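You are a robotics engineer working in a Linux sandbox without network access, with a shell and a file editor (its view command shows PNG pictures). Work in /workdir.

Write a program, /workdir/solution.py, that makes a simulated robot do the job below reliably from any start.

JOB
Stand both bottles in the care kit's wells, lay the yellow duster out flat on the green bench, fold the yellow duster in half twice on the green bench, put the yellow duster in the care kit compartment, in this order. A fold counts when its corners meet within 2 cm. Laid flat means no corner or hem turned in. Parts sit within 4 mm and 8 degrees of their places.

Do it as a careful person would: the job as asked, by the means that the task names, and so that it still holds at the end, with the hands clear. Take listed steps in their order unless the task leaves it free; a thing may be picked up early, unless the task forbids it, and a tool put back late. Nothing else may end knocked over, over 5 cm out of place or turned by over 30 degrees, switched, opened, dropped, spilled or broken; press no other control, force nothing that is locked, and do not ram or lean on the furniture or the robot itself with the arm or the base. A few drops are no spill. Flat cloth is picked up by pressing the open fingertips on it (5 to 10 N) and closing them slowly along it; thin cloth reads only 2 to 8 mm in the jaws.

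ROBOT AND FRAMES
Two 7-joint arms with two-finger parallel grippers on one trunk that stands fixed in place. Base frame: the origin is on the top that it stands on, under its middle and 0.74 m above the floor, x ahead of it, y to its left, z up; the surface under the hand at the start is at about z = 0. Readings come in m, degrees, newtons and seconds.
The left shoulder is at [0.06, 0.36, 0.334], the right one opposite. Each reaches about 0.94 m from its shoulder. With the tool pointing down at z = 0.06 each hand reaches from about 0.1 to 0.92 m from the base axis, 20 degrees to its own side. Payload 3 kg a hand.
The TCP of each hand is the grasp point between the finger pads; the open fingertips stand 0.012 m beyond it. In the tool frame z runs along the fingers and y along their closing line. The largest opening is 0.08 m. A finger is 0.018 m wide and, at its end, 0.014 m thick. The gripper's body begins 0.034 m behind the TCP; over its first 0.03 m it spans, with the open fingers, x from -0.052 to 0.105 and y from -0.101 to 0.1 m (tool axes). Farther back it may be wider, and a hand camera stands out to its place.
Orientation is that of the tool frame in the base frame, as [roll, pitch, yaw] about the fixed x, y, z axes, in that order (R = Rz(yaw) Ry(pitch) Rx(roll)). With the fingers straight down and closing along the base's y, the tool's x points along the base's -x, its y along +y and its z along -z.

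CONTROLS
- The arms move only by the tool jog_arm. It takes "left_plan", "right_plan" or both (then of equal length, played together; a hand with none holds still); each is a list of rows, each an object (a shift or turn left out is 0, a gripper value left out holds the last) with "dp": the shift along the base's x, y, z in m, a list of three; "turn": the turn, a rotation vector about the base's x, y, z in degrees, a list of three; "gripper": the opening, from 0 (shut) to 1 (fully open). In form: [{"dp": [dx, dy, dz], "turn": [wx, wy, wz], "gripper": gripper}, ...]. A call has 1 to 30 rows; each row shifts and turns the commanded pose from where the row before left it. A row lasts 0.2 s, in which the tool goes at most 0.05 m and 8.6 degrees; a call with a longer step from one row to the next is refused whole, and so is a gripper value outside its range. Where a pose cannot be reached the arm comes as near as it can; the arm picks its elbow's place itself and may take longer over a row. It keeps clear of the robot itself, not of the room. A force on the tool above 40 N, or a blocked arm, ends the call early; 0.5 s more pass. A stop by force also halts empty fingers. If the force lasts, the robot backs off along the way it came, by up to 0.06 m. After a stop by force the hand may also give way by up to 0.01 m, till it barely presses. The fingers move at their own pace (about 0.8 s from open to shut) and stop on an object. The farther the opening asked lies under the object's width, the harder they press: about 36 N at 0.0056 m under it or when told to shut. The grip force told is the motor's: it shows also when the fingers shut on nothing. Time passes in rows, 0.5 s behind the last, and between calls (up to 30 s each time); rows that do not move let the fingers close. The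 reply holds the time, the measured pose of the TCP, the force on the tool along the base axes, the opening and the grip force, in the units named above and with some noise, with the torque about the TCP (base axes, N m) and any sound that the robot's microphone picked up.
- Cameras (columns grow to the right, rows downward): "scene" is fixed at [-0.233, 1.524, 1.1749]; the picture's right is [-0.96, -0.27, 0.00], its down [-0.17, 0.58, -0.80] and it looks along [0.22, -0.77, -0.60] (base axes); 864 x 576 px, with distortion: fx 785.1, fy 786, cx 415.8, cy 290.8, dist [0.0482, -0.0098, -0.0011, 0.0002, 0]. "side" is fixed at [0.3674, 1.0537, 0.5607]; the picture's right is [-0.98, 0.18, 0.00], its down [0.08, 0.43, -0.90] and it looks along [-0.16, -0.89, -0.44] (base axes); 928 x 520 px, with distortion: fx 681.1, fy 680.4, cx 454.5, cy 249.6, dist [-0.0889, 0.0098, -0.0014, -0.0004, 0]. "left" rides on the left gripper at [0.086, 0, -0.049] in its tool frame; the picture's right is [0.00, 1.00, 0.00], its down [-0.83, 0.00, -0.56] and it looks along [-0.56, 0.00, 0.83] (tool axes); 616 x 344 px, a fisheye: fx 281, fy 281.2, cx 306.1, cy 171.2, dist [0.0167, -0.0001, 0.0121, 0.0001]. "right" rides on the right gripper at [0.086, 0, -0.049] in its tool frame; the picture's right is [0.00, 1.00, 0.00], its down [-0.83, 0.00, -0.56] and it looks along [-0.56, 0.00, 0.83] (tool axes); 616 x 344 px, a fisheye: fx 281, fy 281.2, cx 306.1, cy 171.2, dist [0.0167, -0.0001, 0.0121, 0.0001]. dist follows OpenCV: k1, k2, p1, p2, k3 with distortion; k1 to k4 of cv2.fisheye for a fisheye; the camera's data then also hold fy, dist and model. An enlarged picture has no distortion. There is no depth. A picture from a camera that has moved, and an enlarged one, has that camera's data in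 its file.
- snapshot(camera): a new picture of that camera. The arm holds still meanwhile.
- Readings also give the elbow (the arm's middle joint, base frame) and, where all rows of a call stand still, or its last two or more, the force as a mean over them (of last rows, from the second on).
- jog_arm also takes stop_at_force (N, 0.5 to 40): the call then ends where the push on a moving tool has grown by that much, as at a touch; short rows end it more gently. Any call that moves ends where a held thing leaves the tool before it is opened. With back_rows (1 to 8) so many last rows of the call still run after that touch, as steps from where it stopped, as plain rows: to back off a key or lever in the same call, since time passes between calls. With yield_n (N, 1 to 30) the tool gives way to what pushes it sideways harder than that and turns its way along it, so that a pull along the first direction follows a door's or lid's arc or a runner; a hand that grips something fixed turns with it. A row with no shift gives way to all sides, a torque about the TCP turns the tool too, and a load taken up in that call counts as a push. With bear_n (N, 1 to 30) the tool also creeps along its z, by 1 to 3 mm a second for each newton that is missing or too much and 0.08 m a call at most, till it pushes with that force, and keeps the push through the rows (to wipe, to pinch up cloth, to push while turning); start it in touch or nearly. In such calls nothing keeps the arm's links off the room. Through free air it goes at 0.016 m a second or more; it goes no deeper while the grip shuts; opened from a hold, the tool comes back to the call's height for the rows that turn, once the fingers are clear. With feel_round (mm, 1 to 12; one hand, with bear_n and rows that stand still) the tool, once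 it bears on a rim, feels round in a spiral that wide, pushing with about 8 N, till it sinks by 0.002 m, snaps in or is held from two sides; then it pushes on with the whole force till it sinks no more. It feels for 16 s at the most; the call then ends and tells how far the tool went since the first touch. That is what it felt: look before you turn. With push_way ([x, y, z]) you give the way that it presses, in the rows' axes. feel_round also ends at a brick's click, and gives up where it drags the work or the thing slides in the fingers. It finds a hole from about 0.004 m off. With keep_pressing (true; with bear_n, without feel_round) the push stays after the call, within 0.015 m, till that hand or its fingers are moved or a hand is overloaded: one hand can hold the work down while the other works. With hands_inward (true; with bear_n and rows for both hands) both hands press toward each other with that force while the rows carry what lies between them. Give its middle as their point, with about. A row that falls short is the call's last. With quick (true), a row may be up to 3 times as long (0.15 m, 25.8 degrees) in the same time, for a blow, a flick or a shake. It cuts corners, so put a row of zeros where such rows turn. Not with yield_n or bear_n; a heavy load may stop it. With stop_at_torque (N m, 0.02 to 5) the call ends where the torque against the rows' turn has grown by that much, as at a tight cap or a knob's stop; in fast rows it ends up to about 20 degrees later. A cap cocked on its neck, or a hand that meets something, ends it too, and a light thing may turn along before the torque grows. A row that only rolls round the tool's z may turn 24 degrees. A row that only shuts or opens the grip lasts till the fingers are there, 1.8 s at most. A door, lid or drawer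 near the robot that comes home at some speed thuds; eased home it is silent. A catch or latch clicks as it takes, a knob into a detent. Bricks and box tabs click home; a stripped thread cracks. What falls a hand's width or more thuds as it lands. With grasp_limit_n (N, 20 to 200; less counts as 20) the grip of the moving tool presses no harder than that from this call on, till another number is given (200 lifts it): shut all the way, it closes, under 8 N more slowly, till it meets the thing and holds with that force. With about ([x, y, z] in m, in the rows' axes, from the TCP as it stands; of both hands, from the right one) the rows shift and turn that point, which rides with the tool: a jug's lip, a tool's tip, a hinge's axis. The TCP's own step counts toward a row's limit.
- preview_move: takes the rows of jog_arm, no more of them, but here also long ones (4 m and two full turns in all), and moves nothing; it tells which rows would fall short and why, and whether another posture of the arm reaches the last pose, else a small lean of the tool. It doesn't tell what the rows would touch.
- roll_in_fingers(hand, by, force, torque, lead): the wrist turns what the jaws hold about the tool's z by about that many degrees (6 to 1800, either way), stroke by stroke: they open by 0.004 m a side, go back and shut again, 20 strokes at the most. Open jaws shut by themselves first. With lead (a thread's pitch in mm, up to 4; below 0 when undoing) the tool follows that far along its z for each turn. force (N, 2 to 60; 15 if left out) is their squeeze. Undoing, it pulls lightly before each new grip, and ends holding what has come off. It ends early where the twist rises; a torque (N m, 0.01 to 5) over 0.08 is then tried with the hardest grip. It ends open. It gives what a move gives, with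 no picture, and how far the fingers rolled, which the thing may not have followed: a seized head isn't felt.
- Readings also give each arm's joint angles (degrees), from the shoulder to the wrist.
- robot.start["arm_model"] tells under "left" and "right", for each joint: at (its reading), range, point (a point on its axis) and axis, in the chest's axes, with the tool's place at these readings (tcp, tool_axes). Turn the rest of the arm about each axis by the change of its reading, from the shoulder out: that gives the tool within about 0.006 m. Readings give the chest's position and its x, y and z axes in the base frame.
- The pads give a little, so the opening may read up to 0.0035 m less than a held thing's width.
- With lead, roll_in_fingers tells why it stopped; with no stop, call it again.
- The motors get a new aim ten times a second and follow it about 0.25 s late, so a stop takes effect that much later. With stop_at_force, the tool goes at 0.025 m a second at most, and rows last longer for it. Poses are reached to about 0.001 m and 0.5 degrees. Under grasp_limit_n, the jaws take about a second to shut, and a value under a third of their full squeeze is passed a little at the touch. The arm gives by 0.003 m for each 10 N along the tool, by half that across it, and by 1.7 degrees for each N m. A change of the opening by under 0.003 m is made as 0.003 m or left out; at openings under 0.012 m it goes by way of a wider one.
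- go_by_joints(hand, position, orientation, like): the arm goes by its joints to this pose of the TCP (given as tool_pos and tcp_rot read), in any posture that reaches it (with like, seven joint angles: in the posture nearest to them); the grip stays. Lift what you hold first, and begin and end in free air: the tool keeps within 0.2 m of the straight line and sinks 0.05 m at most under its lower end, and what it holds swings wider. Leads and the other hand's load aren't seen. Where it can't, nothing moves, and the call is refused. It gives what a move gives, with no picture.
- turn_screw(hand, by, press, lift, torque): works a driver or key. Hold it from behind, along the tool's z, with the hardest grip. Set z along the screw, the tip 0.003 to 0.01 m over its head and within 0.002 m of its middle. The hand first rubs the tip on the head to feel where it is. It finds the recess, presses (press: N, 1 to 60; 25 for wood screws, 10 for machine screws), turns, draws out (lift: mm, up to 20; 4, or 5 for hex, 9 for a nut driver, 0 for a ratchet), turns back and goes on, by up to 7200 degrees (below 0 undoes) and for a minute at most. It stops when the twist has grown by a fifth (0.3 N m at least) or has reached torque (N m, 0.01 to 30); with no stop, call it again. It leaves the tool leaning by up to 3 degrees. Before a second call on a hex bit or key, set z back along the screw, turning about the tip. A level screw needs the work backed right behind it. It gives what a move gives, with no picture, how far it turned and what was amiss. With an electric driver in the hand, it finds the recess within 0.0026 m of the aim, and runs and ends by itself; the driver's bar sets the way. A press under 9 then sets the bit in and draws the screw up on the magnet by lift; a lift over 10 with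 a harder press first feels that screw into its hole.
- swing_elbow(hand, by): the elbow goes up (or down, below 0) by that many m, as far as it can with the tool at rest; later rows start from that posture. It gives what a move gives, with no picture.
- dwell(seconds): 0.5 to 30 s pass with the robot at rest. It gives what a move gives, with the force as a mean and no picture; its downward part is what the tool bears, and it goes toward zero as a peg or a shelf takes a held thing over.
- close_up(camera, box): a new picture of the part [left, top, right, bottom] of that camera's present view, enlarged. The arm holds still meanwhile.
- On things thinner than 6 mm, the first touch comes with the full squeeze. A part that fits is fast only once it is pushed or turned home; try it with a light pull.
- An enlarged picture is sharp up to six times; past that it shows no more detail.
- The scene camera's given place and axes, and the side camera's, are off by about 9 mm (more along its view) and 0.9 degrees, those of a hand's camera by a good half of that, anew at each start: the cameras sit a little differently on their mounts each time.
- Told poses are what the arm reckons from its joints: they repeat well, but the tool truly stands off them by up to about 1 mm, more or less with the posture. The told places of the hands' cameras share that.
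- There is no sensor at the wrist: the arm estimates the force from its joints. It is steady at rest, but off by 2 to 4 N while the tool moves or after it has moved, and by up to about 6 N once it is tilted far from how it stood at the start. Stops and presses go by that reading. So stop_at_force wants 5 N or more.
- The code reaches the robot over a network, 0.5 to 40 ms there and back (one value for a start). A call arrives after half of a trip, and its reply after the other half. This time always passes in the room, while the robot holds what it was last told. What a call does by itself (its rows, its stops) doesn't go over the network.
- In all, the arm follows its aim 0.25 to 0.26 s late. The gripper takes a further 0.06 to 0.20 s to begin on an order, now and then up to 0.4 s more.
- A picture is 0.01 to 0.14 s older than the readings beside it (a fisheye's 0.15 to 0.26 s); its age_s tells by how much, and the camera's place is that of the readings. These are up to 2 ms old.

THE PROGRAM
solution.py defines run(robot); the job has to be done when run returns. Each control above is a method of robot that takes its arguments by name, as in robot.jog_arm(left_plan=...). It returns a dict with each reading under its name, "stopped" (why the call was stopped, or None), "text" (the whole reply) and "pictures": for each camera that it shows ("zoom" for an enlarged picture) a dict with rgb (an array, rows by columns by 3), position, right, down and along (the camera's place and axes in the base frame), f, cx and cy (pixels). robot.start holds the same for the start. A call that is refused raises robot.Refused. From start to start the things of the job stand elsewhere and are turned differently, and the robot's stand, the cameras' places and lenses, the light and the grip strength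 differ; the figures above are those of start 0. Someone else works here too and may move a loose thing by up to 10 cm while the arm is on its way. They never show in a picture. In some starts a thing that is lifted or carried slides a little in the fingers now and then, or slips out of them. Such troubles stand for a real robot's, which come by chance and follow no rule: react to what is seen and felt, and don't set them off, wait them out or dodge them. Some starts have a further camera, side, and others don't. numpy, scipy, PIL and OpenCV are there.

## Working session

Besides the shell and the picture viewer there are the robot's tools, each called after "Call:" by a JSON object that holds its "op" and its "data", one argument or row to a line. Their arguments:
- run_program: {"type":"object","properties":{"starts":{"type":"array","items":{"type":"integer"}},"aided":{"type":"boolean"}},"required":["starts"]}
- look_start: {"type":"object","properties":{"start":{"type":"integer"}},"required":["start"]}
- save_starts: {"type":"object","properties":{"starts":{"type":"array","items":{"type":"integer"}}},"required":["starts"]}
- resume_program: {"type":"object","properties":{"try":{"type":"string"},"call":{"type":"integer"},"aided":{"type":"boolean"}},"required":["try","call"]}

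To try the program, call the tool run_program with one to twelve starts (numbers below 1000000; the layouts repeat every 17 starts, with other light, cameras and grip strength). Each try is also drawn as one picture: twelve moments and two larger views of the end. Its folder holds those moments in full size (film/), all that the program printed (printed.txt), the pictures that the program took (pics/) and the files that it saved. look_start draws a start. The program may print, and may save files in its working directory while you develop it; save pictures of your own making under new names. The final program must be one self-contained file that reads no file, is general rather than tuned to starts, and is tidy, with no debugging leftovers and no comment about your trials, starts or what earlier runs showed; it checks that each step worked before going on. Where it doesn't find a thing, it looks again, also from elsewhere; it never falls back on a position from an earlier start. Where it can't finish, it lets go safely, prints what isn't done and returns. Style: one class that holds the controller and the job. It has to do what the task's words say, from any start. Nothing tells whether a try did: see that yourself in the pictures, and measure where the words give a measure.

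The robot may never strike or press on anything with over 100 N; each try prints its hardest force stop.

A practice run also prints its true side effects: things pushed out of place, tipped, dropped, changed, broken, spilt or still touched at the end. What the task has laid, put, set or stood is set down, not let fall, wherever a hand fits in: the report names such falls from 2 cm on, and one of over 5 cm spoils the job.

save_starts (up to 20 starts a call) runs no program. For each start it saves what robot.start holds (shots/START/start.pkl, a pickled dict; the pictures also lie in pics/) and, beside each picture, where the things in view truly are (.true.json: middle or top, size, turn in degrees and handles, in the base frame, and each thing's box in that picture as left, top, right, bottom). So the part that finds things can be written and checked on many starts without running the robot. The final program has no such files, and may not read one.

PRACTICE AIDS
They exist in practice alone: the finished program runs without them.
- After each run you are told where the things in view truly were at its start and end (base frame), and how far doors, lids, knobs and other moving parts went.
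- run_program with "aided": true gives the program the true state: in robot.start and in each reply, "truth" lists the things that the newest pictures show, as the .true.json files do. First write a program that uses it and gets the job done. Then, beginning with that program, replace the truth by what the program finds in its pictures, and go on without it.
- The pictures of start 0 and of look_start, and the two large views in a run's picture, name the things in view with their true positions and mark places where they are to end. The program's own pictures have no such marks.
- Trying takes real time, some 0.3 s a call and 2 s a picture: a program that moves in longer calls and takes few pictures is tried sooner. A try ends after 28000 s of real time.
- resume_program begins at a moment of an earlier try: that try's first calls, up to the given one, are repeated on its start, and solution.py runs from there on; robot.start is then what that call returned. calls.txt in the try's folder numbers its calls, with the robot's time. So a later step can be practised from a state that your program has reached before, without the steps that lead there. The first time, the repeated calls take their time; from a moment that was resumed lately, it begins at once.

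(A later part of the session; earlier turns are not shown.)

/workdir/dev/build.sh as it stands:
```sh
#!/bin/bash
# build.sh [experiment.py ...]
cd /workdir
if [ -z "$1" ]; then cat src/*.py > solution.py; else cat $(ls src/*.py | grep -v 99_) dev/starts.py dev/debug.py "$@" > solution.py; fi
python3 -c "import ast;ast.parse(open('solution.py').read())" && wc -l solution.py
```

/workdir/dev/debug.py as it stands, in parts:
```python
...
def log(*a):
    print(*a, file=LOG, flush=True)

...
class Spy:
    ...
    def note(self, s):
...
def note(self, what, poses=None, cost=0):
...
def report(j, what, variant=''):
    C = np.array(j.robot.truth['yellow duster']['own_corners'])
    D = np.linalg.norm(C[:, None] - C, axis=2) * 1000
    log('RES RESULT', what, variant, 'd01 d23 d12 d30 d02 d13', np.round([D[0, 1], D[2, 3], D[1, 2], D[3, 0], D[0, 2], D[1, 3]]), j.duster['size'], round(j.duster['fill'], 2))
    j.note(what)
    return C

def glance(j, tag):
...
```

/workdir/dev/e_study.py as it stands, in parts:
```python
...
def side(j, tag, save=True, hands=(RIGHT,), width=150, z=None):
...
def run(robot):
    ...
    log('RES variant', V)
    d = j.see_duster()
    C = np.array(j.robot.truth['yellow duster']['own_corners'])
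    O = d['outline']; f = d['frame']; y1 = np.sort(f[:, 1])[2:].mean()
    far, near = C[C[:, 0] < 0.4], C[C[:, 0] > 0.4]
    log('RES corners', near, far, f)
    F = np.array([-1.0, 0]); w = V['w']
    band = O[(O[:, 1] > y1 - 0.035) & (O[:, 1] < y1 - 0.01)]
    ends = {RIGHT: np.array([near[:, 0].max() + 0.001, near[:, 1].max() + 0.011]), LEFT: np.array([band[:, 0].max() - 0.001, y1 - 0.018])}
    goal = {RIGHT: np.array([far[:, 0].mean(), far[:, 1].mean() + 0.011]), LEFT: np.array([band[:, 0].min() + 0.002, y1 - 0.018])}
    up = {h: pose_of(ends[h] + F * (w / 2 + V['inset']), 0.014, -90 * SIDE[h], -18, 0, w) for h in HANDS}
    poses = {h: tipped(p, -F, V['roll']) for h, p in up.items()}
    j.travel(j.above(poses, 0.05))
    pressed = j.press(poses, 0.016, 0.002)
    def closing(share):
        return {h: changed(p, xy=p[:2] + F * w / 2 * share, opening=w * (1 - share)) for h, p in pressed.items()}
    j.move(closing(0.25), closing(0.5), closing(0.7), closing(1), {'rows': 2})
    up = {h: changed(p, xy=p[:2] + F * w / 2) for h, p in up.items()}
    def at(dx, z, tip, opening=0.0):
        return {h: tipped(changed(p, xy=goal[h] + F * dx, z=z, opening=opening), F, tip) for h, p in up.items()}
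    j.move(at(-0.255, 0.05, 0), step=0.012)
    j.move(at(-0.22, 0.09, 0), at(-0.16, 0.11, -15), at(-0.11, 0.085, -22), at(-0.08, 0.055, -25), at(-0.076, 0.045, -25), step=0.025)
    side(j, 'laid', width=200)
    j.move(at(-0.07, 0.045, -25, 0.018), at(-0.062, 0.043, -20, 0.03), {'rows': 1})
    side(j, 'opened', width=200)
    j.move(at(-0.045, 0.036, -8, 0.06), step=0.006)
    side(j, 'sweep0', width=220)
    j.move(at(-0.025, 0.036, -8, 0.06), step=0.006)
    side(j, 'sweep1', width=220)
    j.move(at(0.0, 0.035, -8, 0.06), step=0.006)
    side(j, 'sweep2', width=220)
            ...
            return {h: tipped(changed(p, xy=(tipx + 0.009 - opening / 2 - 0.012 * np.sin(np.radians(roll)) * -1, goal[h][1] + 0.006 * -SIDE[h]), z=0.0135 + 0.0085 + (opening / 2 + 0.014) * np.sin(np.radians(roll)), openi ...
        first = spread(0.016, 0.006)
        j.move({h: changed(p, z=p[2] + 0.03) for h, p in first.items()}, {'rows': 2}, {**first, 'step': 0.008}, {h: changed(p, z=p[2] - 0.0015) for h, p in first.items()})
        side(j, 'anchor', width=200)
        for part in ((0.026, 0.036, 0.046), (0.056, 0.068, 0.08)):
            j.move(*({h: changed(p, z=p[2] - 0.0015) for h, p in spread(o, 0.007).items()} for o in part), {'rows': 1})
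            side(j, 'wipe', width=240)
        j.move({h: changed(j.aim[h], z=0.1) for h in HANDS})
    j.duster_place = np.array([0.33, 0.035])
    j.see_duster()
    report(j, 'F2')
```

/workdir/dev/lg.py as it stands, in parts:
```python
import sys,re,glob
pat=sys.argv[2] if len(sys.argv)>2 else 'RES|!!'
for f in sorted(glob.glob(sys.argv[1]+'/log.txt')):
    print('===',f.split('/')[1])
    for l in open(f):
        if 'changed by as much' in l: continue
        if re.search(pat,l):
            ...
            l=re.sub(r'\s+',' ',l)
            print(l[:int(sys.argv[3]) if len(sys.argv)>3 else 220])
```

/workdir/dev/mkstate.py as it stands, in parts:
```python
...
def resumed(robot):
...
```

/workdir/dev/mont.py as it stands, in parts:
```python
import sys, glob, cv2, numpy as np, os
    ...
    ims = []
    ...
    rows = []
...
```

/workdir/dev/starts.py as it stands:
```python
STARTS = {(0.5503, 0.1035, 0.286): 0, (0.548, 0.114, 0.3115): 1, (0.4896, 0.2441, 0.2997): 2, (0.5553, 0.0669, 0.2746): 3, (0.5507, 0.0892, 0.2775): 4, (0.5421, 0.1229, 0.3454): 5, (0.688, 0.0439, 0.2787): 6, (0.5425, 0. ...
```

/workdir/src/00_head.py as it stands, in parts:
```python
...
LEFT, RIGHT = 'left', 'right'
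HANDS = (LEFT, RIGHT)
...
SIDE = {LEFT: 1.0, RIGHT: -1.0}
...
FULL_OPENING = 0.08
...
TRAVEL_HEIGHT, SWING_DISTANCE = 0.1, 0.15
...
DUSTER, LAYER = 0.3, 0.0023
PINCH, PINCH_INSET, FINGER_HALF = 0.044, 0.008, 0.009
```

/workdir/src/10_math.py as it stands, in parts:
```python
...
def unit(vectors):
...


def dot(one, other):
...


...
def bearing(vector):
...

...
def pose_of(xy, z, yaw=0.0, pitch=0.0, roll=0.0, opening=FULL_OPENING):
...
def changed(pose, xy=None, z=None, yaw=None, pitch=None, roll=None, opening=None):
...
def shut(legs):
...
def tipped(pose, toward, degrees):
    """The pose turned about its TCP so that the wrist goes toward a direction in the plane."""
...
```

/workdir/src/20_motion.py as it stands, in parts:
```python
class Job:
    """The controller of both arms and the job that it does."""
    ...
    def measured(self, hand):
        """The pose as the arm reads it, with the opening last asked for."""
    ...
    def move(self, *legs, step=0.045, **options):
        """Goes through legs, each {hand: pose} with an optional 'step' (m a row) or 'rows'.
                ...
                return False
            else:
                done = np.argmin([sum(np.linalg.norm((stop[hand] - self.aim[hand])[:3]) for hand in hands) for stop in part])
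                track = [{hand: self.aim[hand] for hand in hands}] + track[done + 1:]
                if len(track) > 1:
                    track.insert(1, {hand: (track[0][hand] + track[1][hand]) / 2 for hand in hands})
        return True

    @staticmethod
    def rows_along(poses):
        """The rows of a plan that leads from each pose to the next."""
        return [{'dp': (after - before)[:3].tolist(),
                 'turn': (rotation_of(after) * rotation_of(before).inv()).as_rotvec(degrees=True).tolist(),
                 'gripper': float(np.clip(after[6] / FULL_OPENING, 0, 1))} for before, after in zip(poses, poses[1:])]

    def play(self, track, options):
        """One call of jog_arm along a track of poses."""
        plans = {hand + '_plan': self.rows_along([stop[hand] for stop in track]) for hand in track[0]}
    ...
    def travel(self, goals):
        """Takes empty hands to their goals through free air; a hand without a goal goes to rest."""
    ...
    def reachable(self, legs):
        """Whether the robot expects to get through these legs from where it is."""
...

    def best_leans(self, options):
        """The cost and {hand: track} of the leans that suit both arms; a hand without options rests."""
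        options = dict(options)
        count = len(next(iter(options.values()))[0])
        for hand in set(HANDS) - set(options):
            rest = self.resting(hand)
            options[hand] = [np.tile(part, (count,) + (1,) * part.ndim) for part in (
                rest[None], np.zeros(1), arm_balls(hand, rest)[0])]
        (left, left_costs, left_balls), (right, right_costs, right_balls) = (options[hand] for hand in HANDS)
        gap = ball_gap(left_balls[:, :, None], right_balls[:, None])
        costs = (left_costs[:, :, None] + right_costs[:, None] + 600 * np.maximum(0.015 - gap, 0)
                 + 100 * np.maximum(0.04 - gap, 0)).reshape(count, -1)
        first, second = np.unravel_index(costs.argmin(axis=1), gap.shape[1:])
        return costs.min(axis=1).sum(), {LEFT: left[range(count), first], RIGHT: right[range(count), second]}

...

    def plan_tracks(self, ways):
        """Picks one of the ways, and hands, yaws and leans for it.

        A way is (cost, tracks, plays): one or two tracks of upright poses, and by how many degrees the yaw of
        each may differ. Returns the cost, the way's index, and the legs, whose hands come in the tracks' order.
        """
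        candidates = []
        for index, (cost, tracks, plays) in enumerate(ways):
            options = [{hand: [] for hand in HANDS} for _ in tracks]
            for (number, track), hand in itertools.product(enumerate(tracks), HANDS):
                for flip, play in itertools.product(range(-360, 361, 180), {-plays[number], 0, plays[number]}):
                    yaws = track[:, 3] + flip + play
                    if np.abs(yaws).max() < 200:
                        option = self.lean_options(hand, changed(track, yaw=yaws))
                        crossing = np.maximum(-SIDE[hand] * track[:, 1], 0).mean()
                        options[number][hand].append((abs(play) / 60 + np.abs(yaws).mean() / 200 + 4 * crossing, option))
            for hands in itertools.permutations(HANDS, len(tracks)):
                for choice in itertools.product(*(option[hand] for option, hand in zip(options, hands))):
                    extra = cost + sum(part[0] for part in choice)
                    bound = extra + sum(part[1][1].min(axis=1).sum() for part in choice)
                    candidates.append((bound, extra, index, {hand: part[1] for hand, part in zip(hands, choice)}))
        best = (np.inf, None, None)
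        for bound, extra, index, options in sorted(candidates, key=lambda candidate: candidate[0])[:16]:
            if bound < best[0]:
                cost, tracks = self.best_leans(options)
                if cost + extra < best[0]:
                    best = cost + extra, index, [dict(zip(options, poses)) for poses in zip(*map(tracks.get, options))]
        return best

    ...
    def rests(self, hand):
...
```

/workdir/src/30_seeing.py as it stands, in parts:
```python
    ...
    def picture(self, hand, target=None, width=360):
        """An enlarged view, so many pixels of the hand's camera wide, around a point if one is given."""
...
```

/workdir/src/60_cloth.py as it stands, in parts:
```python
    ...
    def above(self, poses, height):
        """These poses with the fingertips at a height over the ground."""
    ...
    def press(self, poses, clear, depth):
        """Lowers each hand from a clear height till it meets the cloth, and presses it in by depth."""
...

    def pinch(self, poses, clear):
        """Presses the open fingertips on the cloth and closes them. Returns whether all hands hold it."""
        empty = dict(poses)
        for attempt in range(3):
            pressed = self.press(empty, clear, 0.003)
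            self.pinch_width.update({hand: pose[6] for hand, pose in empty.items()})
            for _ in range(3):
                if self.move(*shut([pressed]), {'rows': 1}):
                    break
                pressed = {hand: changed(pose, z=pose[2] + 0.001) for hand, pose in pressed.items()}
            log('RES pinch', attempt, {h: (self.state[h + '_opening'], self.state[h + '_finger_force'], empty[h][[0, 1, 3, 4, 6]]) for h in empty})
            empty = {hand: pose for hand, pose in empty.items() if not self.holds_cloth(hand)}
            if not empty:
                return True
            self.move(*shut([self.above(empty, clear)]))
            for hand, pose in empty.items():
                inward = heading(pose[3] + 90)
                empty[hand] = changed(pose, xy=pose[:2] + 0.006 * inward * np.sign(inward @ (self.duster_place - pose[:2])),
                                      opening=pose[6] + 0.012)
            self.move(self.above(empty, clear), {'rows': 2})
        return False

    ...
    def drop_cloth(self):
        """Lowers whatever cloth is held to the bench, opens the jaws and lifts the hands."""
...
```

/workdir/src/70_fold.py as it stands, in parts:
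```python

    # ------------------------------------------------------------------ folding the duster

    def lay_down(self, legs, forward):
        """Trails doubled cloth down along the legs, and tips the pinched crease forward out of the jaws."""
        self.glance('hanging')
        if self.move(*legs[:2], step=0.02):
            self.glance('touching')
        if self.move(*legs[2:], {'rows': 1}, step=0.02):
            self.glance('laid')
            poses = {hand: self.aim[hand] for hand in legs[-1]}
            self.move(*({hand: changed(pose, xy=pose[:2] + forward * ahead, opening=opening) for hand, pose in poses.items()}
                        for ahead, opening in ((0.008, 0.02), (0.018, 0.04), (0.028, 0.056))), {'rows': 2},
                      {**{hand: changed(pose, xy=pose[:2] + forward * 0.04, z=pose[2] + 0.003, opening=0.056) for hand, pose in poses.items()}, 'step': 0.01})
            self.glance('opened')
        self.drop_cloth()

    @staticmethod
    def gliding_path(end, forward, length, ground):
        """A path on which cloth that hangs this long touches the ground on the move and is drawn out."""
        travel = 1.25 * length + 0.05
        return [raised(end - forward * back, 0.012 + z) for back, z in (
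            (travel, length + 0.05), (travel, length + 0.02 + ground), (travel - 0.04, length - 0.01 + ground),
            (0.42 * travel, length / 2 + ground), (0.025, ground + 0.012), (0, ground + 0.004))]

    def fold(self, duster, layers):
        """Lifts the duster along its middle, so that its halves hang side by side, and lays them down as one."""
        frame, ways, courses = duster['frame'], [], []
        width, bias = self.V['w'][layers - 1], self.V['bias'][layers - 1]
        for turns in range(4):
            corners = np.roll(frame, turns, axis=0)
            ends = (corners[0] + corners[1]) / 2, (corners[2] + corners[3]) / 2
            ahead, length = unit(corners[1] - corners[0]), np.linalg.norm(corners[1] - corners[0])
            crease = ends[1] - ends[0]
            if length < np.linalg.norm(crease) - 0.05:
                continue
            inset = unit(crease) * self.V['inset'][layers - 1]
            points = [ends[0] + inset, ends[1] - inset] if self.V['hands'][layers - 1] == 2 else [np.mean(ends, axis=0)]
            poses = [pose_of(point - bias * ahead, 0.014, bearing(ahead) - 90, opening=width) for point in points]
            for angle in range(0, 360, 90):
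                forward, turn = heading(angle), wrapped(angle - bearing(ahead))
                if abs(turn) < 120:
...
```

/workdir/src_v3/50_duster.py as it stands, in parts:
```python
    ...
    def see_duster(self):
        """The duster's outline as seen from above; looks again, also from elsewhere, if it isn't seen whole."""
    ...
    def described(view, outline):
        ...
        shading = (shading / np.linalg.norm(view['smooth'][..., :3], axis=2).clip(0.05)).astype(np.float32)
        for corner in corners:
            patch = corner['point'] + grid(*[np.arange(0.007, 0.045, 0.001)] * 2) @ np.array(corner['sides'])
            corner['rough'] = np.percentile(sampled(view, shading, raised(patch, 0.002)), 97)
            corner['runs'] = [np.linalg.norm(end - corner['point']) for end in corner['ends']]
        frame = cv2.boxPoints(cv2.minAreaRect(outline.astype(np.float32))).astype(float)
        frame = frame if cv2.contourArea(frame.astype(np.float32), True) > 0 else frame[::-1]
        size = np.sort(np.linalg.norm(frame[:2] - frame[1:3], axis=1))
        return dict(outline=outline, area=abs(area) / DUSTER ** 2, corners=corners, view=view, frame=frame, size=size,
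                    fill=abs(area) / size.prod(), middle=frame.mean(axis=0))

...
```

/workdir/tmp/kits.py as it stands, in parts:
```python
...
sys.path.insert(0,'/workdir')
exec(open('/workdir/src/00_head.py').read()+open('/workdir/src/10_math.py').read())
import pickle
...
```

View /workdir/tmp/a.png

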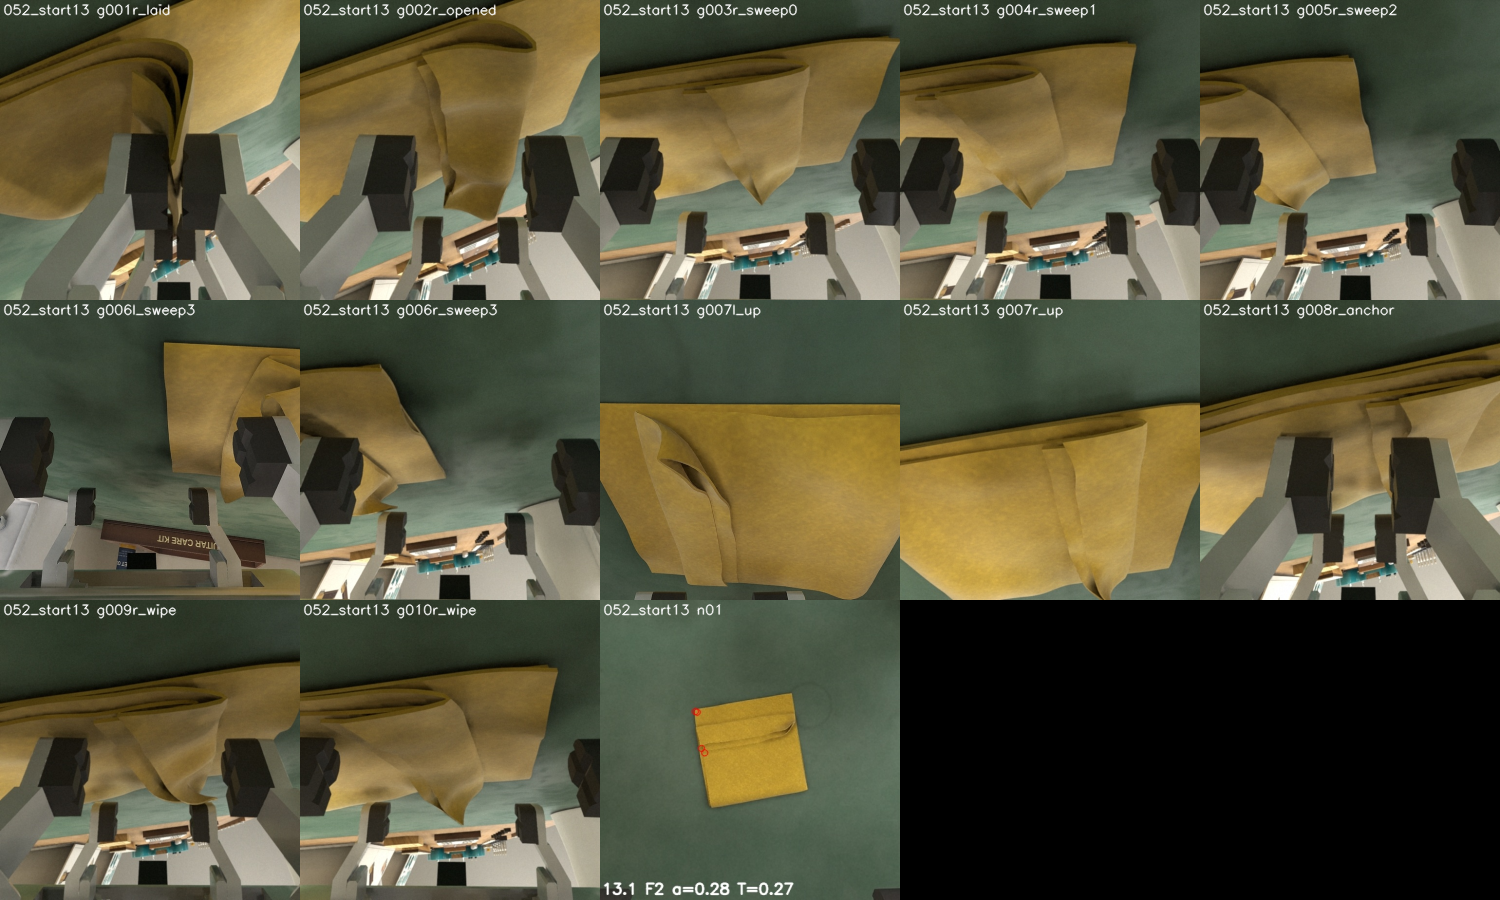

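```bash
cd /workdir; python3 - <<'EOF'
s=open('dev/e_study.py').read()
a=s.index("    side(j, 'laid'"); b=s.index("    j.duster_place")
s=s[:a]+'''    j.move(at(-0.07, 0.045, -25, 0.018), at(-0.062, 0.043, -20, 0.03), {'rows': 1}, at(-0.09, 0.06, 0, 0.012))
    C = side(j, 'up', hands=HANDS, width=220, z=0.01)
    tipx = max(C[0, 0], C[3, 0])
    def spread(opening, z):
        roll = np.degrees(np.arcsin(0.0008 / (opening + 0.014)))
        return {h: tipped(changed(p, xy=(tipx + 0.03 - opening / 2, goal[h][1] + 0.006 * -SIDE[h]), z=z[h], opening=opening), F, -roll) for h, p in up.items()}
    pressed = j.press(spread(0.008, {h: 0.03 for h in HANDS}), 0.016, 0.002)
    z = {h: p[2] for h, p in pressed.items()}
    side(j, 'anchor', width=200)
    for part in ((0.016, 0.024, 0.032), (0.04, 0.048), (0.056, 0.064), (0.072, 0.08)):
        j.move(*(spread(o, z) for o in part), {'rows': 1})
        log('RES force', [(j.state[h + '_wrist_force'], j.state[h + '_torque']) for h in HANDS])
        side(j, 'wipe', width=240, hands=HANDS)
    j.move({h: changed(j.aim[h], z=0.1) for h in HANDS})
'''+s[b:]
open('dev/e_study.py','w').write(s)
EOF
dev/build.sh dev/state.py dev/e_study.py; rm tmp/a.png
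```

```text
1602 solution.py
```

Call:
{"op": "resume_program", "data": {
  "try": "022_start13",
  "call": 202,
  "aided": true
}}

```text
start 13: the program ran to its end; ended at 404 s after 44 calls; force stops 0; side effects: none; picture: runs/053_start13/film.png
truly, at the start (base frame, m): wooden care kit middle [0.302, -0.543, 0.015], turned -167.0 degrees; white polish bottle middle [0.425, -0.246, 0.057], turned 151.0 degrees; yellow oil bottle middle [0.258, -0.317, 0.049], turned -66.0 degrees; yellow duster middle [0.426, 0.201, 0.023], its own corners [[0.376, 0.192, 0.001], [0.466, 0.11, 0.001], [0.397, 0.157, 0.022], [0.382, 0.324, 0.001]], 18% lying open; green bench top [0.338, -0.09, 0.0], turned 90.0 degrees; care kit compartment top [0.333, -0.536, 0.005], turned -167.0 degrees; hand brush middle [0.67, -0.11, 0.039], turned -86.0 degrees; small enamel tin middle [0.675, 0.3, 0.036], turned -120.0 degrees; wood stain tin middle [0.66, 0.41, 0.059], turned -80.0 degrees
truly, at the end (base frame, m): wooden care kit middle [0.304, -0.544, 0.015], turned -167.0 degrees; white polish bottle middle [0.217, -0.612, 0.062], turned 151.0 degrees; yellow oil bottle middle [0.196, -0.52, 0.054], turned -76.0 degrees; yellow duster middle [0.316, 0.034, 0.005], its own corners [[0.305, -0.034, 0.008], [0.241, -0.041, 0.001], [0.24, -0.043, 0.004], [0.306, -0.04, 0.009]], 26% lying open; green bench top [0.338, -0.09, 0.0], turned 90.0 degrees; care kit compartment top [0.335, -0.537, 0.005], turned -167.0 degrees; hand brush middle [0.67, -0.11, 0.039], turned -86.0 degrees
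```

```bash
cd /workdir; python3 dev/lg.py 'runs/053_start*' 'RES (side|RES|force)|!!|touch' 200; python3 dev/mont.py 6 260 'runs/053_start13/[gn]*.jpg'
```

```text
=== 053_start13
touch {'left': np.float64(0.0035), 'right': np.float64(0.0034)}
RES side up [[-26, -4, 8], [-90, -11, 1], [-91, -13, 4], [-25, -10, 9]] 66 [ 0.331 -0.03 0.059] [0.012, 0.0124] 74
 !! row 1 (left hand): the arm was blocked (arm near the other arm) [] q=[-15.3, 21.7, 56.3, 163.6, 26.2, -8.2, -79.2] [36.8, 17.5, 20.3, 147.7, 77.8, 4.4, -111.9]
 !! row 4 (left hand): the arm was blocked (arm near the other arm) [] q=[-11.3, 23.7, 52.1, 162.4, 26.1, -9.2, -79.7] [36.8, 17.5, 20.3, 147.7, 77.8, 4.4, -111.9]
 !! row 6 (left hand): the arm was blocked (arm near the other arm) [] q=[-11.3, 23.7, 52.1, 162.4, 26.1, -9.2, -79.7] [12.6, 26.2, 42.1, 149.1, 59.3, -5.4, -100.2]
touch {'left': np.float64(0.0362), 'right': np.float64(0.0283)}
 !! row 1 (left hand): the arm was blocked (arm near the other arm) [] q=[-11.3, 23.8, 52.1, 162.4, 26.1, -9.2, -79.7] [11.6, 26.4, 42.5, 149.8, 54.8, -5.8, -96.4]
RES side anchor [[-27, -8, 8], [-91, -15, 1], [-92, -17, 4], [-26, -14, 9]] 66 [ 0.332 -0.026 0.042] [0.0078, 0.0087] 84
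 !! row 2 (left hand): the arm was blocked (arm near the other arm) [] q=[-11.3, 23.7, 52.1, 162.4, 26.0, -9.2, -79.6] [11.5, 26.4, 42.6, 149.9, 54.8, -5.8, -96.4]
RES force [([-0.8, 0.8, 0.4], [-0.03, -0.08, -0.06]), ([0.3, -1.1, 0.2], [0.16, 0.1, -0.03])]
RES side wipe [[-27, -8, 8], [-91, -15, 1], [-92, -17, 4], [-26, -14, 9]] 66 [ 0.332 -0.026 0.042] [0.032, 0.0317] 90
 !! row 2 (left hand): the arm was blocked (arm near the other arm) [] q=[-11.3, 23.8, 52.0, 162.4, 25.8, -9.2, -79.5] [11.5, 26.4, 42.6, 149.9, 54.6, -5.8, -96.3]
RES force [([-0.5, 1.3, 0.2], [-0.04, 0.09, -0.14]), ([1.3, -0.5, -2.6], [0.02, 0.17, 0.11])]
RES side wipe [[-27, -8, 8], [-91, -15, 1], [-92, -17, 4], [-26, -14, 9]] 66 [ 0.332 -0.026 0.042] [0.0478, 0.0478] 96
 !! row 2 (left hand): the arm was blocked (arm near the other arm) [] q=[-11.3, 23.8, 52.0, 162.5, 25.6, -9.2, -79.3] [11.4, 26.4, 42.6, 149.9, 54.4, -5.9, -96.1]
RES force [([-0.7, 0.5, 0.0], [0.11, 0.0, -0.14]), ([2.0, -0.1, 0.6], [0.03, 0.18, 0.04])]
RES side wipe [[-27, -8, 8], [-91, -15, 1], [-92, -17, 4], [-26, -14, 9]] 66 [ 0.332 -0.026 0.042] [0.0639, 0.0644] 101
RES force [([-0.9, 1.0, 0.0], [0.02, 0.0, 0.02]), ([-2.0, 0.9, 1.3], [-0.09, -0.16, -0.08])]
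RES side wipe [[9, -10, 8], [-55, -17, 1], [-56, -19, 4], [10, -16, 9]] 66 [ 0.296 -0.024 0.04 ] [0.0798, 0.08] 106
RES RESULT F2 d01 d23 d12 d30 d02 d13 [65. 66. 4. 6. 66. 65.] [0.159 0.163] 0.96
```

View /workdir/tmp/a.png

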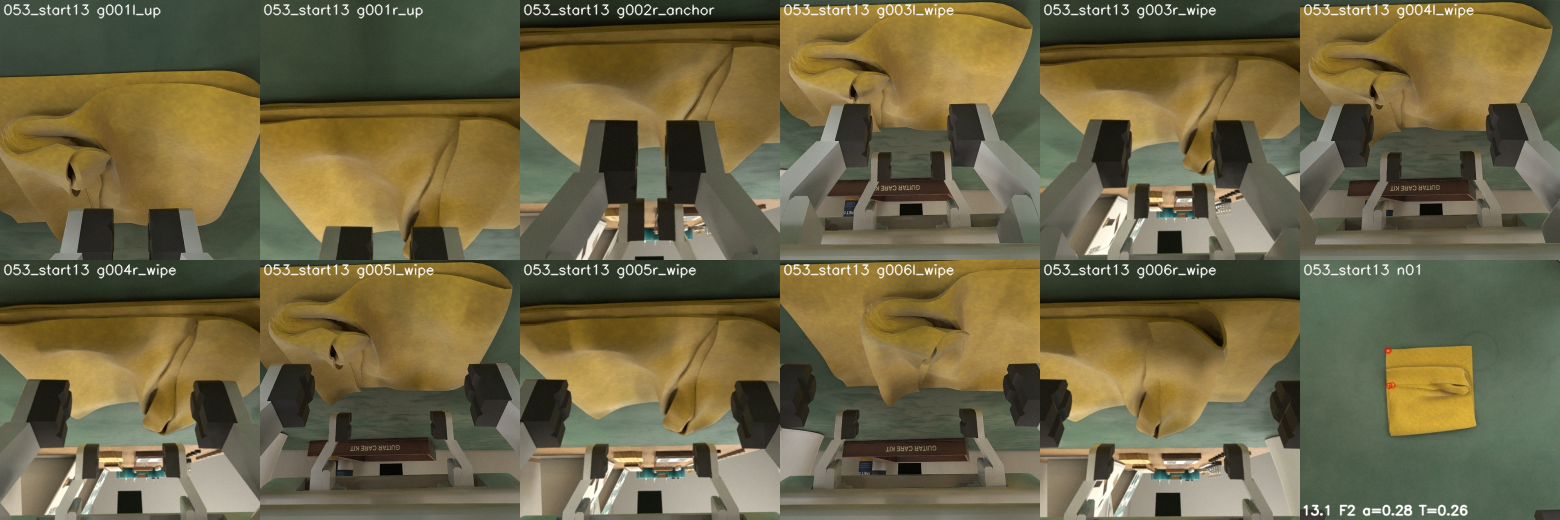

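```bash
cd /workdir; python3 - <<'EOF'
s=open('dev/e_study.py').read()
s=s.replace("y1 - 0.018","y1 - 0.024")
a=s.index("    j.move(at(-0.07, 0.045, -25, 0.018)"); b=s.index("    j.duster_place")
s=s[:a]+'''    j.move(at(-0.07, 0.045, -25, 0.018), at(-0.062, 0.043, -20, 0.03), {'rows': 1}, at(-0.07, 0.1, -20, 0.03))
    C = side(j, 'up', hands=HANDS, width=160, z=0.01)
    tipx = max(C[0, 0], C[3, 0])
    for y in (C[0, 1] + 0.025, y1 - 0.035):
        def spread(opening, z):
            roll = np.degrees(np.arcsin(0.0008 / (opening + 0.014)))
            return {RIGHT: tipped(pose_of((tipx + 0.03 - opening / 2, y), z, 90, 0, 0, opening), F, -roll)}
        j.travel(spread(0.008, 0.05))
        z = j.press(spread(0.008, 0.03), 0.016, 0.002)[RIGHT][2]
        side(j, 'anchor', width=200)
        for part in ((0.016, 0.024, 0.032), (0.04, 0.048), (0.056, 0.064), (0.072, 0.08)):
            j.move(*(spread(o, z) for o in part), {'rows': 1})
            log('RES force', [(j.state[h + '_wrist_force'], j.state[h + '_torque']) for h in HANDS])
            side(j, 'wipe', width=260)
        j.move(spread(0.08, 0.05))
'''+s[b:]
open('dev/e_study.py','w').write(s)
EOF
dev/build.sh dev/state.py dev/e_study.py; rm tmp/a.png
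```

```text
1603 solution.py
```

Call:
{"op": "resume_program", "data": {
  "try": "022_start13",
  "call": 202,
  "aided": true
}}

```text
start 13: the program ran to its end; ended at 425 s after 64 calls; force stops 0; side effects: none; picture: runs/054_start13/film.png
truly, at the start (base frame, m): wooden care kit middle [0.302, -0.543, 0.015], turned -167.0 degrees; white polish bottle middle [0.425, -0.246, 0.057], turned 151.0 degrees; yellow oil bottle middle [0.258, -0.317, 0.049], turned -66.0 degrees; yellow duster middle [0.426, 0.201, 0.023], its own corners [[0.376, 0.192, 0.001], [0.466, 0.11, 0.001], [0.397, 0.157, 0.022], [0.382, 0.324, 0.001]], 18% lying open; green bench top [0.338, -0.09, 0.0], turned 90.0 degrees; care kit compartment top [0.333, -0.536, 0.005], turned -167.0 degrees; hand brush middle [0.67, -0.11, 0.039], turned -86.0 degrees; small enamel tin middle [0.675, 0.3, 0.036], turned -120.0 degrees; wood stain tin middle [0.66, 0.41, 0.059], turned -80.0 degrees
truly, at the end (base frame, m): wooden care kit middle [0.304, -0.544, 0.015], turned -167.0 degrees; white polish bottle middle [0.217, -0.612, 0.062], turned 151.0 degrees; yellow oil bottle middle [0.196, -0.52, 0.054], turned -76.0 degrees; yellow duster middle [0.294, 0.026, 0.003], its own corners [[0.228, -0.047, 0.007], [0.227, -0.053, 0.001], [0.226, -0.055, 0.005], [0.219, -0.05, 0.005]], 27% lying open; green bench top [0.338, -0.09, 0.0], turned 90.0 degrees; care kit compartment top [0.335, -0.537, 0.005], turned -167.0 degrees; hand brush middle [0.67, -0.11, 0.039], turned -86.0 degrees
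```

```bash
cd /workdir; python3 dev/lg.py 'runs/054_start*' 'RES (side|RES)|!!|touch' 200; python3 dev/mont.py 5 280 'runs/054_start13/[gn]*.jpg'
```

```text
=== 054_start13
touch {'left': np.float64(0.0032), 'right': np.float64(0.0036)}
RES side up [[-11, -9, 8], [-73, -17, 1], [-74, -19, 4], [-16, -13, 9]] 64 [ 0.311 -0.029 0.1 ] [0.0306, 0.0301] 63
touch {'right': np.float64(0.0051)}
RES side anchor [[-26, -25, 9], [-88, -33, 1], [-89, -35, 4], [-31, -29, 10]] 64 [ 0.326 -0.013 0.017] [0.08, 0.0083] 80
RES side wipe [[-24, -24, 13], [-76, -34, 1], [-77, -37, 4], [-23, -27, 14]] 56 [ 0.314 -0.013 0.017] [0.08, 0.0315] 91
RES side wipe [[-65, -20, 22], [-67, -37, 1], [-69, -39, 5], [-75, -34, 4]] 27 [ 0.307 -0.013 0.016] [0.08, 0.0483] 103
RES side wipe [[-60, -27, 8], [-60, -38, 1], [-60, -40, 6], [-67, -35, 6]] 13 [ 0.298 -0.013 0.017] [0.08, 0.0642] 114
RES side wipe [[-58, -28, 7], [-57, -38, 1], [-58, -40, 6], [-65, -35, 6]] 12 [ 0.291 -0.013 0.017] [0.08, 0.0798] 128
touch {'right': np.float64(0.0044)}
RES side anchor [[-93, -124, 7], [-93, -131, 1], [-94, -133, 6], [-101, -128, 6]] 10 [0.326 0.08 0.016] [0.08, 0.0085] 155
RES side wipe [[-78, -126, 7], [-79, -132, 1], [-80, -134, 6], [-87, -128, 5]] 10 [0.314 0.08 0.016] [0.08, 0.0324] 168
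RES side wipe [[-71, -125, 7], [-71, -131, 1], [-72, -134, 5], [-79, -129, 5]] 9 [0.307 0.079 0.016] [0.08, 0.0483] 180
RES side wipe [[-64, -125, 7], [-64, -131, 1], [-66, -134, 6], [-72, -128, 5]] 9 [0.298 0.079 0.016] [0.08, 0.0637] 191
RES side wipe [[-62, -126, 7], [-63, -132, 1], [-64, -134, 6], [-71, -128, 5]] 10 [0.291 0.08 0.016] [0.08, 0.0794] 201
RES RESULT F2 d01 d23 d12 d30 d02 d13 [ 9. 9. 5. 10. 8. 9.] [0.164 0.166] 0.95
```

View /workdir/tmp/a.png

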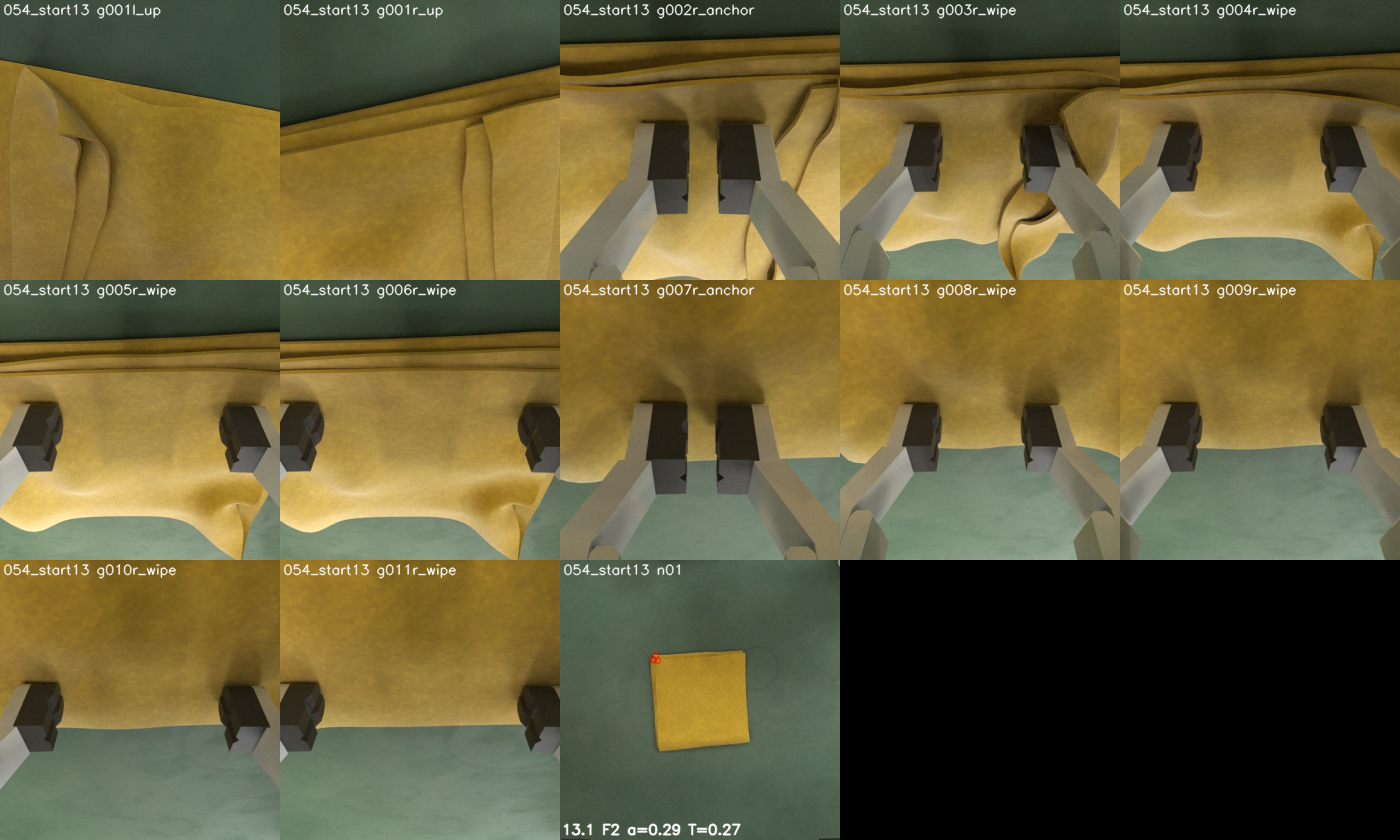

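```bash
cd /workdir
cp dev/e_study.py dev/e_study_turn.py; python3 - <<'EOF'
p='src/20_motion.py'; s=open(p).read()
s=s.replace('''    def best_leans(self, options):
        """The cost and {hand: track} of the leans that suit both arms; a hand without options rests."""''','''    def best_leans(self, options, steady=False):
        """The cost and {hand: track} of the leans, steady or changing, that suit both arms; a hand without options rests."""''')
s=s.replace('''600 * np.maximum(0.015 - gap, 0)
                 + 100 * np.maximum(0.04 - gap, 0)).reshape(count, -1)
''','''600 * np.maximum(0.005 - gap, 0)
                 + 40 * np.maximum(0.03 - gap, 0)).reshape(count, -1)
        if steady:
            costs[:] = costs.mean(axis=0)
''')
s=s.replace("def plan_tracks(self, ways):","def plan_tracks(self, ways, steady=False):").replace("cost, tracks = self.best_leans(options)","cost, tracks = self.best_leans(options, steady)")
open(p,'w').write(s)

p='src/60_cloth.py'; s=open(p).read()
old=s[s.index('    def pinch('):s.index('    @staticmethod\n    def landing')]
new='''    def pinch(self, poses, clear, inward=(0.0, 0.0)):
        """Presses the open fingertips on the cloth and closes them; the finger on the inward side stays in place.

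        Returns whether all hands hold cloth.
        """
        pressed = self.press(poses, clear, 0.0025)
        self.pinch_width.update({hand: pose[6] for hand, pose in poses.items()})
        self.move(*({hand: changed(pose, pose[:2] + np.multiply(inward, pose[6] / 2 * share), opening=pose[6] * (1 - share))
                     for hand, pose in pressed.items()} for share in (0.25, 0.5, 0.7, 1)), {'rows': 2})
        for _ in range(3):
            loose = {hand: changed(self.aim[hand], z=self.aim[hand][2] + 0.002, opening=0.0) for hand in poses
                     if self.state['stopped'] or self.state[hand + '_finger_force'] < 12}
            self.move(loose, {'rows': 3})
        log('RES pinch', {h: (self.state[h + '_opening'], self.state[h + '_finger_force'], poses[h][[0, 1, 3, 4, 6]]) for h in poses})
        return all(map(self.holds_cloth, poses))

'''
s=s.replace(old,new); open(p,'w').write(s)

open('src/70_fold.py','w').write('''
    # ------------------------------------------------------------------ folding the duster

    def fold_tracks(self, starts, ends, layers):
        """Tracks on which two hands pinch a hem by its corners and turn it over toward the opposite ones."""
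        tracks, short = [], self.V['short'][layers - 1]
        for start, end, way in zip(starts, ends, (1, -1)):
            forward, length = unit(end - start), np.linalg.norm(end - start)
            origin = start + way * unit(starts[1] - starts[0]) * self.V['aside'][layers - 1]
            grip, last = FOLD_INSET + FOLD_PINCH, length - short
            stops = [(grip - FOLD_PINCH / 2, 0.014), (grip + 0.008, 0.05), (grip + 0.2 * (last - grip), 0.085),
                     (grip + 0.55 * (last - grip), 0.1), (last - 0.03, 0.08), (last, self.V['z'])]
            tracks.append(np.array([pose_of(origin + ahead * forward, z, bearing(forward) - 90, opening=FOLD_PINCH)
                                    for ahead, z in stops]))
        return tracks

    def fold(self, duster, layers):
        """Turns one half of the duster over onto the other. Returns the direction in which it went."""
        corners, ways, courses = duster['quad'], [], []
        for turns in range(4):
            starts, ends = np.roll(corners, turns, axis=0)[[[0, 1], [3, 2]]]
            if np.linalg.norm(ends[0] - starts[0]) > 0.8 * DUSTER:
                ways.append((self.V['prefer'](unit(np.sum(ends - starts, axis=0))), self.fold_tracks(starts, ends, layers), [0, 0]))
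                courses.append((starts, ends))
        cost, index, legs = self.plan_tracks(ways, steady=True)
        starts, ends = courses[index]
        forward = unit(np.sum(ends - starts, axis=0))
        self.note('fold', legs[0], cost)
        self.travel(self.above(legs[0], 0.03))
        self.reachable(legs)
        if self.pinch(legs[0], 0.014, forward):
            self.move({**shut(legs)[1], 'step': 0.012})
            self.glance('lifted')
            if self.move(*shut(legs[2:]), step=0.025):
                self.glance('laid')
                self.move(*({hand: changed(pose, pose[:2] + forward * ahead, opening=opening) for hand, pose in legs[-1].items()}
                            for ahead, opening in ((0.006, 0.018), (0.014, 0.03))), {'rows': 1})
                self.glance('opened')
                self.move({hand: changed(self.aim[hand], z=0.09) for hand in HANDS})
                self.turn_out(starts, ends, (0.15, 0.85) if layers == 1 else self.V['wipes'])
        self.duster_place = 0.25 * starts.mean(axis=0) + 0.75 * ends.mean(axis=0)
        self.drop_cloth()
        return forward

    def turn_out(self, starts, ends, shares):
        """Flips the hem that the pinch has left turned back: one fingertip holds the cloth, the other pushes the hem."""
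        forward = unit(np.sum(ends - starts, axis=0))
        anchors = [np.dot([1 - share, share], (starts + ends) / 2) + forward * self.V['anchor'] for share in shares]
        openings = np.linspace(0.008, FULL_OPENING, 10)
        tracks = [np.array([pose_of(anchor + forward * opening / 2, 0.018, bearing(forward) - 90, opening=opening)
                            for opening in openings]) for anchor in anchors]
        cost, _, legs = self.plan_tracks([(0, [track[[0, -1]] for track in tracks], [0] * len(tracks))], steady=True)
        self.travel(self.above(legs[0], 0.04))
        self.glance('flap')
        pressed = self.press(legs[0], 0.018, 0.002)
        self.move(*({hand: tipped(changed(pose, pose[:2] + forward * (opening - openings[0]) / 2, opening=opening), forward,
                                  -np.degrees(0.001 / (opening + 0.014))) for hand, pose in pressed.items()}
                    for opening in openings), {'rows': 2})
        self.glance('wiped')
        self.move({hand: changed(self.aim[hand], z=TRAVEL_HEIGHT) for hand in pressed})
''')
s=open('src/00_head.py').read().replace("PINCH, PINCH_INSET,","FOLD_PINCH, FOLD_INSET = 0.048, 0.01\nPINCH, PINCH_INSET,"); open('src/00_head.py','w').write(s)

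p='src/50_duster.py'; s=open(p).read()
old=s[s.index('    @staticmethod\n    def corner_in'):]
s=s.replace(old,'').rstrip()+'\n'
s=s.replace('''        return dict(outline=outline,''','''        quad = []
        for point, before, after in zip(frame, np.roll(frame, 1, axis=0), np.roll(frame, -1, axis=0)):
            sides = unit(np.array([before, after]) - point)
            local = (outline - point) @ sides.T
            bands = [local[(np.abs(local[:, 1 - axis] - 0.035) < 0.02) & (local[:, axis] < 0.04), axis] for axis in (0, 1)]
            quad.append(point + np.array([np.median(band) if len(band) else 0.04 for band in bands]) @ sides)
        return dict(outline=outline, quad=np.array(quad),''')
open(p,'w').write(s)
EOF
cp dev/state.py dev/state_strip.py; python3 dev/mkstate.py runs/013_start13/n09.pkl; cp dev/state.py dev/state_flat.py
cat > dev/e_study.py <<'EOF'

def side(j, tag, save=True, hands=(RIGHT,), width=260, z=0.01):
    j.peeks = getattr(j, 'peeks', 0) + 1
    j.move({h: j.aim[h] for h in hands}, {'rows': 1})
    for hand in hands:
        p = j.measured(hand); q = p[:3].copy(); q[2] = max(q[2] - 0.04, z)
        v = j.picture(hand, q, width)
        if save: cv2.imwrite(f'g{j.peeks:03d}{hand[0]}_{tag}.jpg', v['rgb'][..., ::-1])
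    C = np.array(j.robot.truth['yellow duster']['own_corners'])
    D = np.linalg.norm(C[:, None] - C, axis=2).max()
    log('RES side', tag, np.round((C - [p[0], p[1], 0]) * 1000).astype(int).tolist(), round(D * 1000), p[:3], [j.state[h + '_opening'] for h in HANDS], round(time.time() - j.robot.t0))
    return C
Job.glance = lambda j, tag: side(j, tag, hands=[h for h in HANDS if not j.rests(h)][-1:], save=tag in ('laid', 'flap', 'wiped'))

def run(robot):
    j = resumed(robot)
    j.V = dict(short=(0.07, 0.07), aside=(0.014, 0.021), z=0.045, wipes=(0.5,), anchor=0.024, prefer=lambda f: 0)
    d = j.see_duster(); log('RES quad', d['quad'], j.robot.truth['yellow duster']['own_corners'])
    f1 = j.fold(d, 1); d = j.see_duster(); C = report(j, 'F1', f1); log('RES C', C, d['quad'])
    f2 = j.fold(d, 2); d = j.see_duster(); C = report(j, 'F2', f2); log('RES C', C, d['quad'])
    pose = pose_of(d['middle'], 0.014, bearing(f2) - 90, opening=0.078)
    _, _, legs = j.plan_tracks([(0, [np.array([pose, changed(pose, z=0.13)])], [0])], steady=True)
    (h,) = legs[0]
    j.travel(j.above(legs[0], 0.04))
    j.pinch(legs[0], 0.02); side(j, 'pinched', hands=[h])
    j.move(*shut(legs[1:]), step=0.015); side(j, 'up', hands=[h], width=330); glance(j, 'up')
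    p = j.aim[h]
    j.move({h: changed(p, z=0.075)}, {h: changed(p, p[:2] - f2 * 0.03, z=0.05)}, {h: changed(p, p[:2], z=0.03)}, step=0.012); side(j, 'down', hands=[h], width=330)
    pressed = j.press({h: j.aim[h]}, 0.015, 0.001)
    j.move(*({h: changed(pressed[h], opening=o)} for o in (0.02, 0.04, 0.06, 0.078)), {'rows': 2}); side(j, 'open', hands=[h], width=330)
    j.move({h: changed(j.aim[h], z=0.1)})
    d = j.see_duster(); report(j, 'PUT')
EOF
dev/build.sh dev/state_flat.py dev/e_study.py; rm tmp/a.png
```

```text
call 176 3416
1521 solution.py
```

Call:
{"op": "resume_program", "data": {
  "try": "013_start13",
  "call": 176,
  "aided": true
}}

```text
start 13: the program ran to its end; ended at 426 s after 83 calls; force stops 5, the hardest at 40 N; side effects: none; picture: runs/055_start13/film.png
truly, at the start (base frame, m): wooden care kit middle [0.302, -0.543, 0.015], turned -167.0 degrees; white polish bottle middle [0.425, -0.246, 0.057], turned 151.0 degrees; yellow oil bottle middle [0.258, -0.317, 0.049], turned -66.0 degrees; yellow duster middle [0.426, 0.201, 0.023], its own corners [[0.376, 0.192, 0.001], [0.466, 0.11, 0.001], [0.397, 0.157, 0.022], [0.382, 0.324, 0.001]], 18% lying open; green bench top [0.338, -0.09, 0.0], turned 90.0 degrees; care kit compartment top [0.333, -0.536, 0.005], turned -167.0 degrees; hand brush middle [0.67, -0.11, 0.039], turned -86.0 degrees; small enamel tin middle [0.675, 0.3, 0.036], turned -120.0 degrees; wood stain tin middle [0.66, 0.41, 0.059], turned -80.0 degrees
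truly, at the end (base frame, m): wooden care kit middle [0.304, -0.544, 0.015], turned -167.0 degrees; white polish bottle middle [0.217, -0.612, 0.062], turned 151.0 degrees; yellow oil bottle middle [0.196, -0.52, 0.054], turned -76.0 degrees; yellow duster middle [0.392, -0.018, 0.009], its own corners [[0.476, -0.031, 0.003], [0.29, -0.077, 0.017], [0.294, -0.095, 0.001], [0.456, -0.096, 0.001]], 27% lying open; green bench top [0.338, -0.09, 0.0], turned 90.0 degrees; care kit compartment top [0.335, -0.537, 0.005], turned -167.0 degrees; hand brush middle [0.67, -0.11, 0.039], turned -86.0 degrees
```

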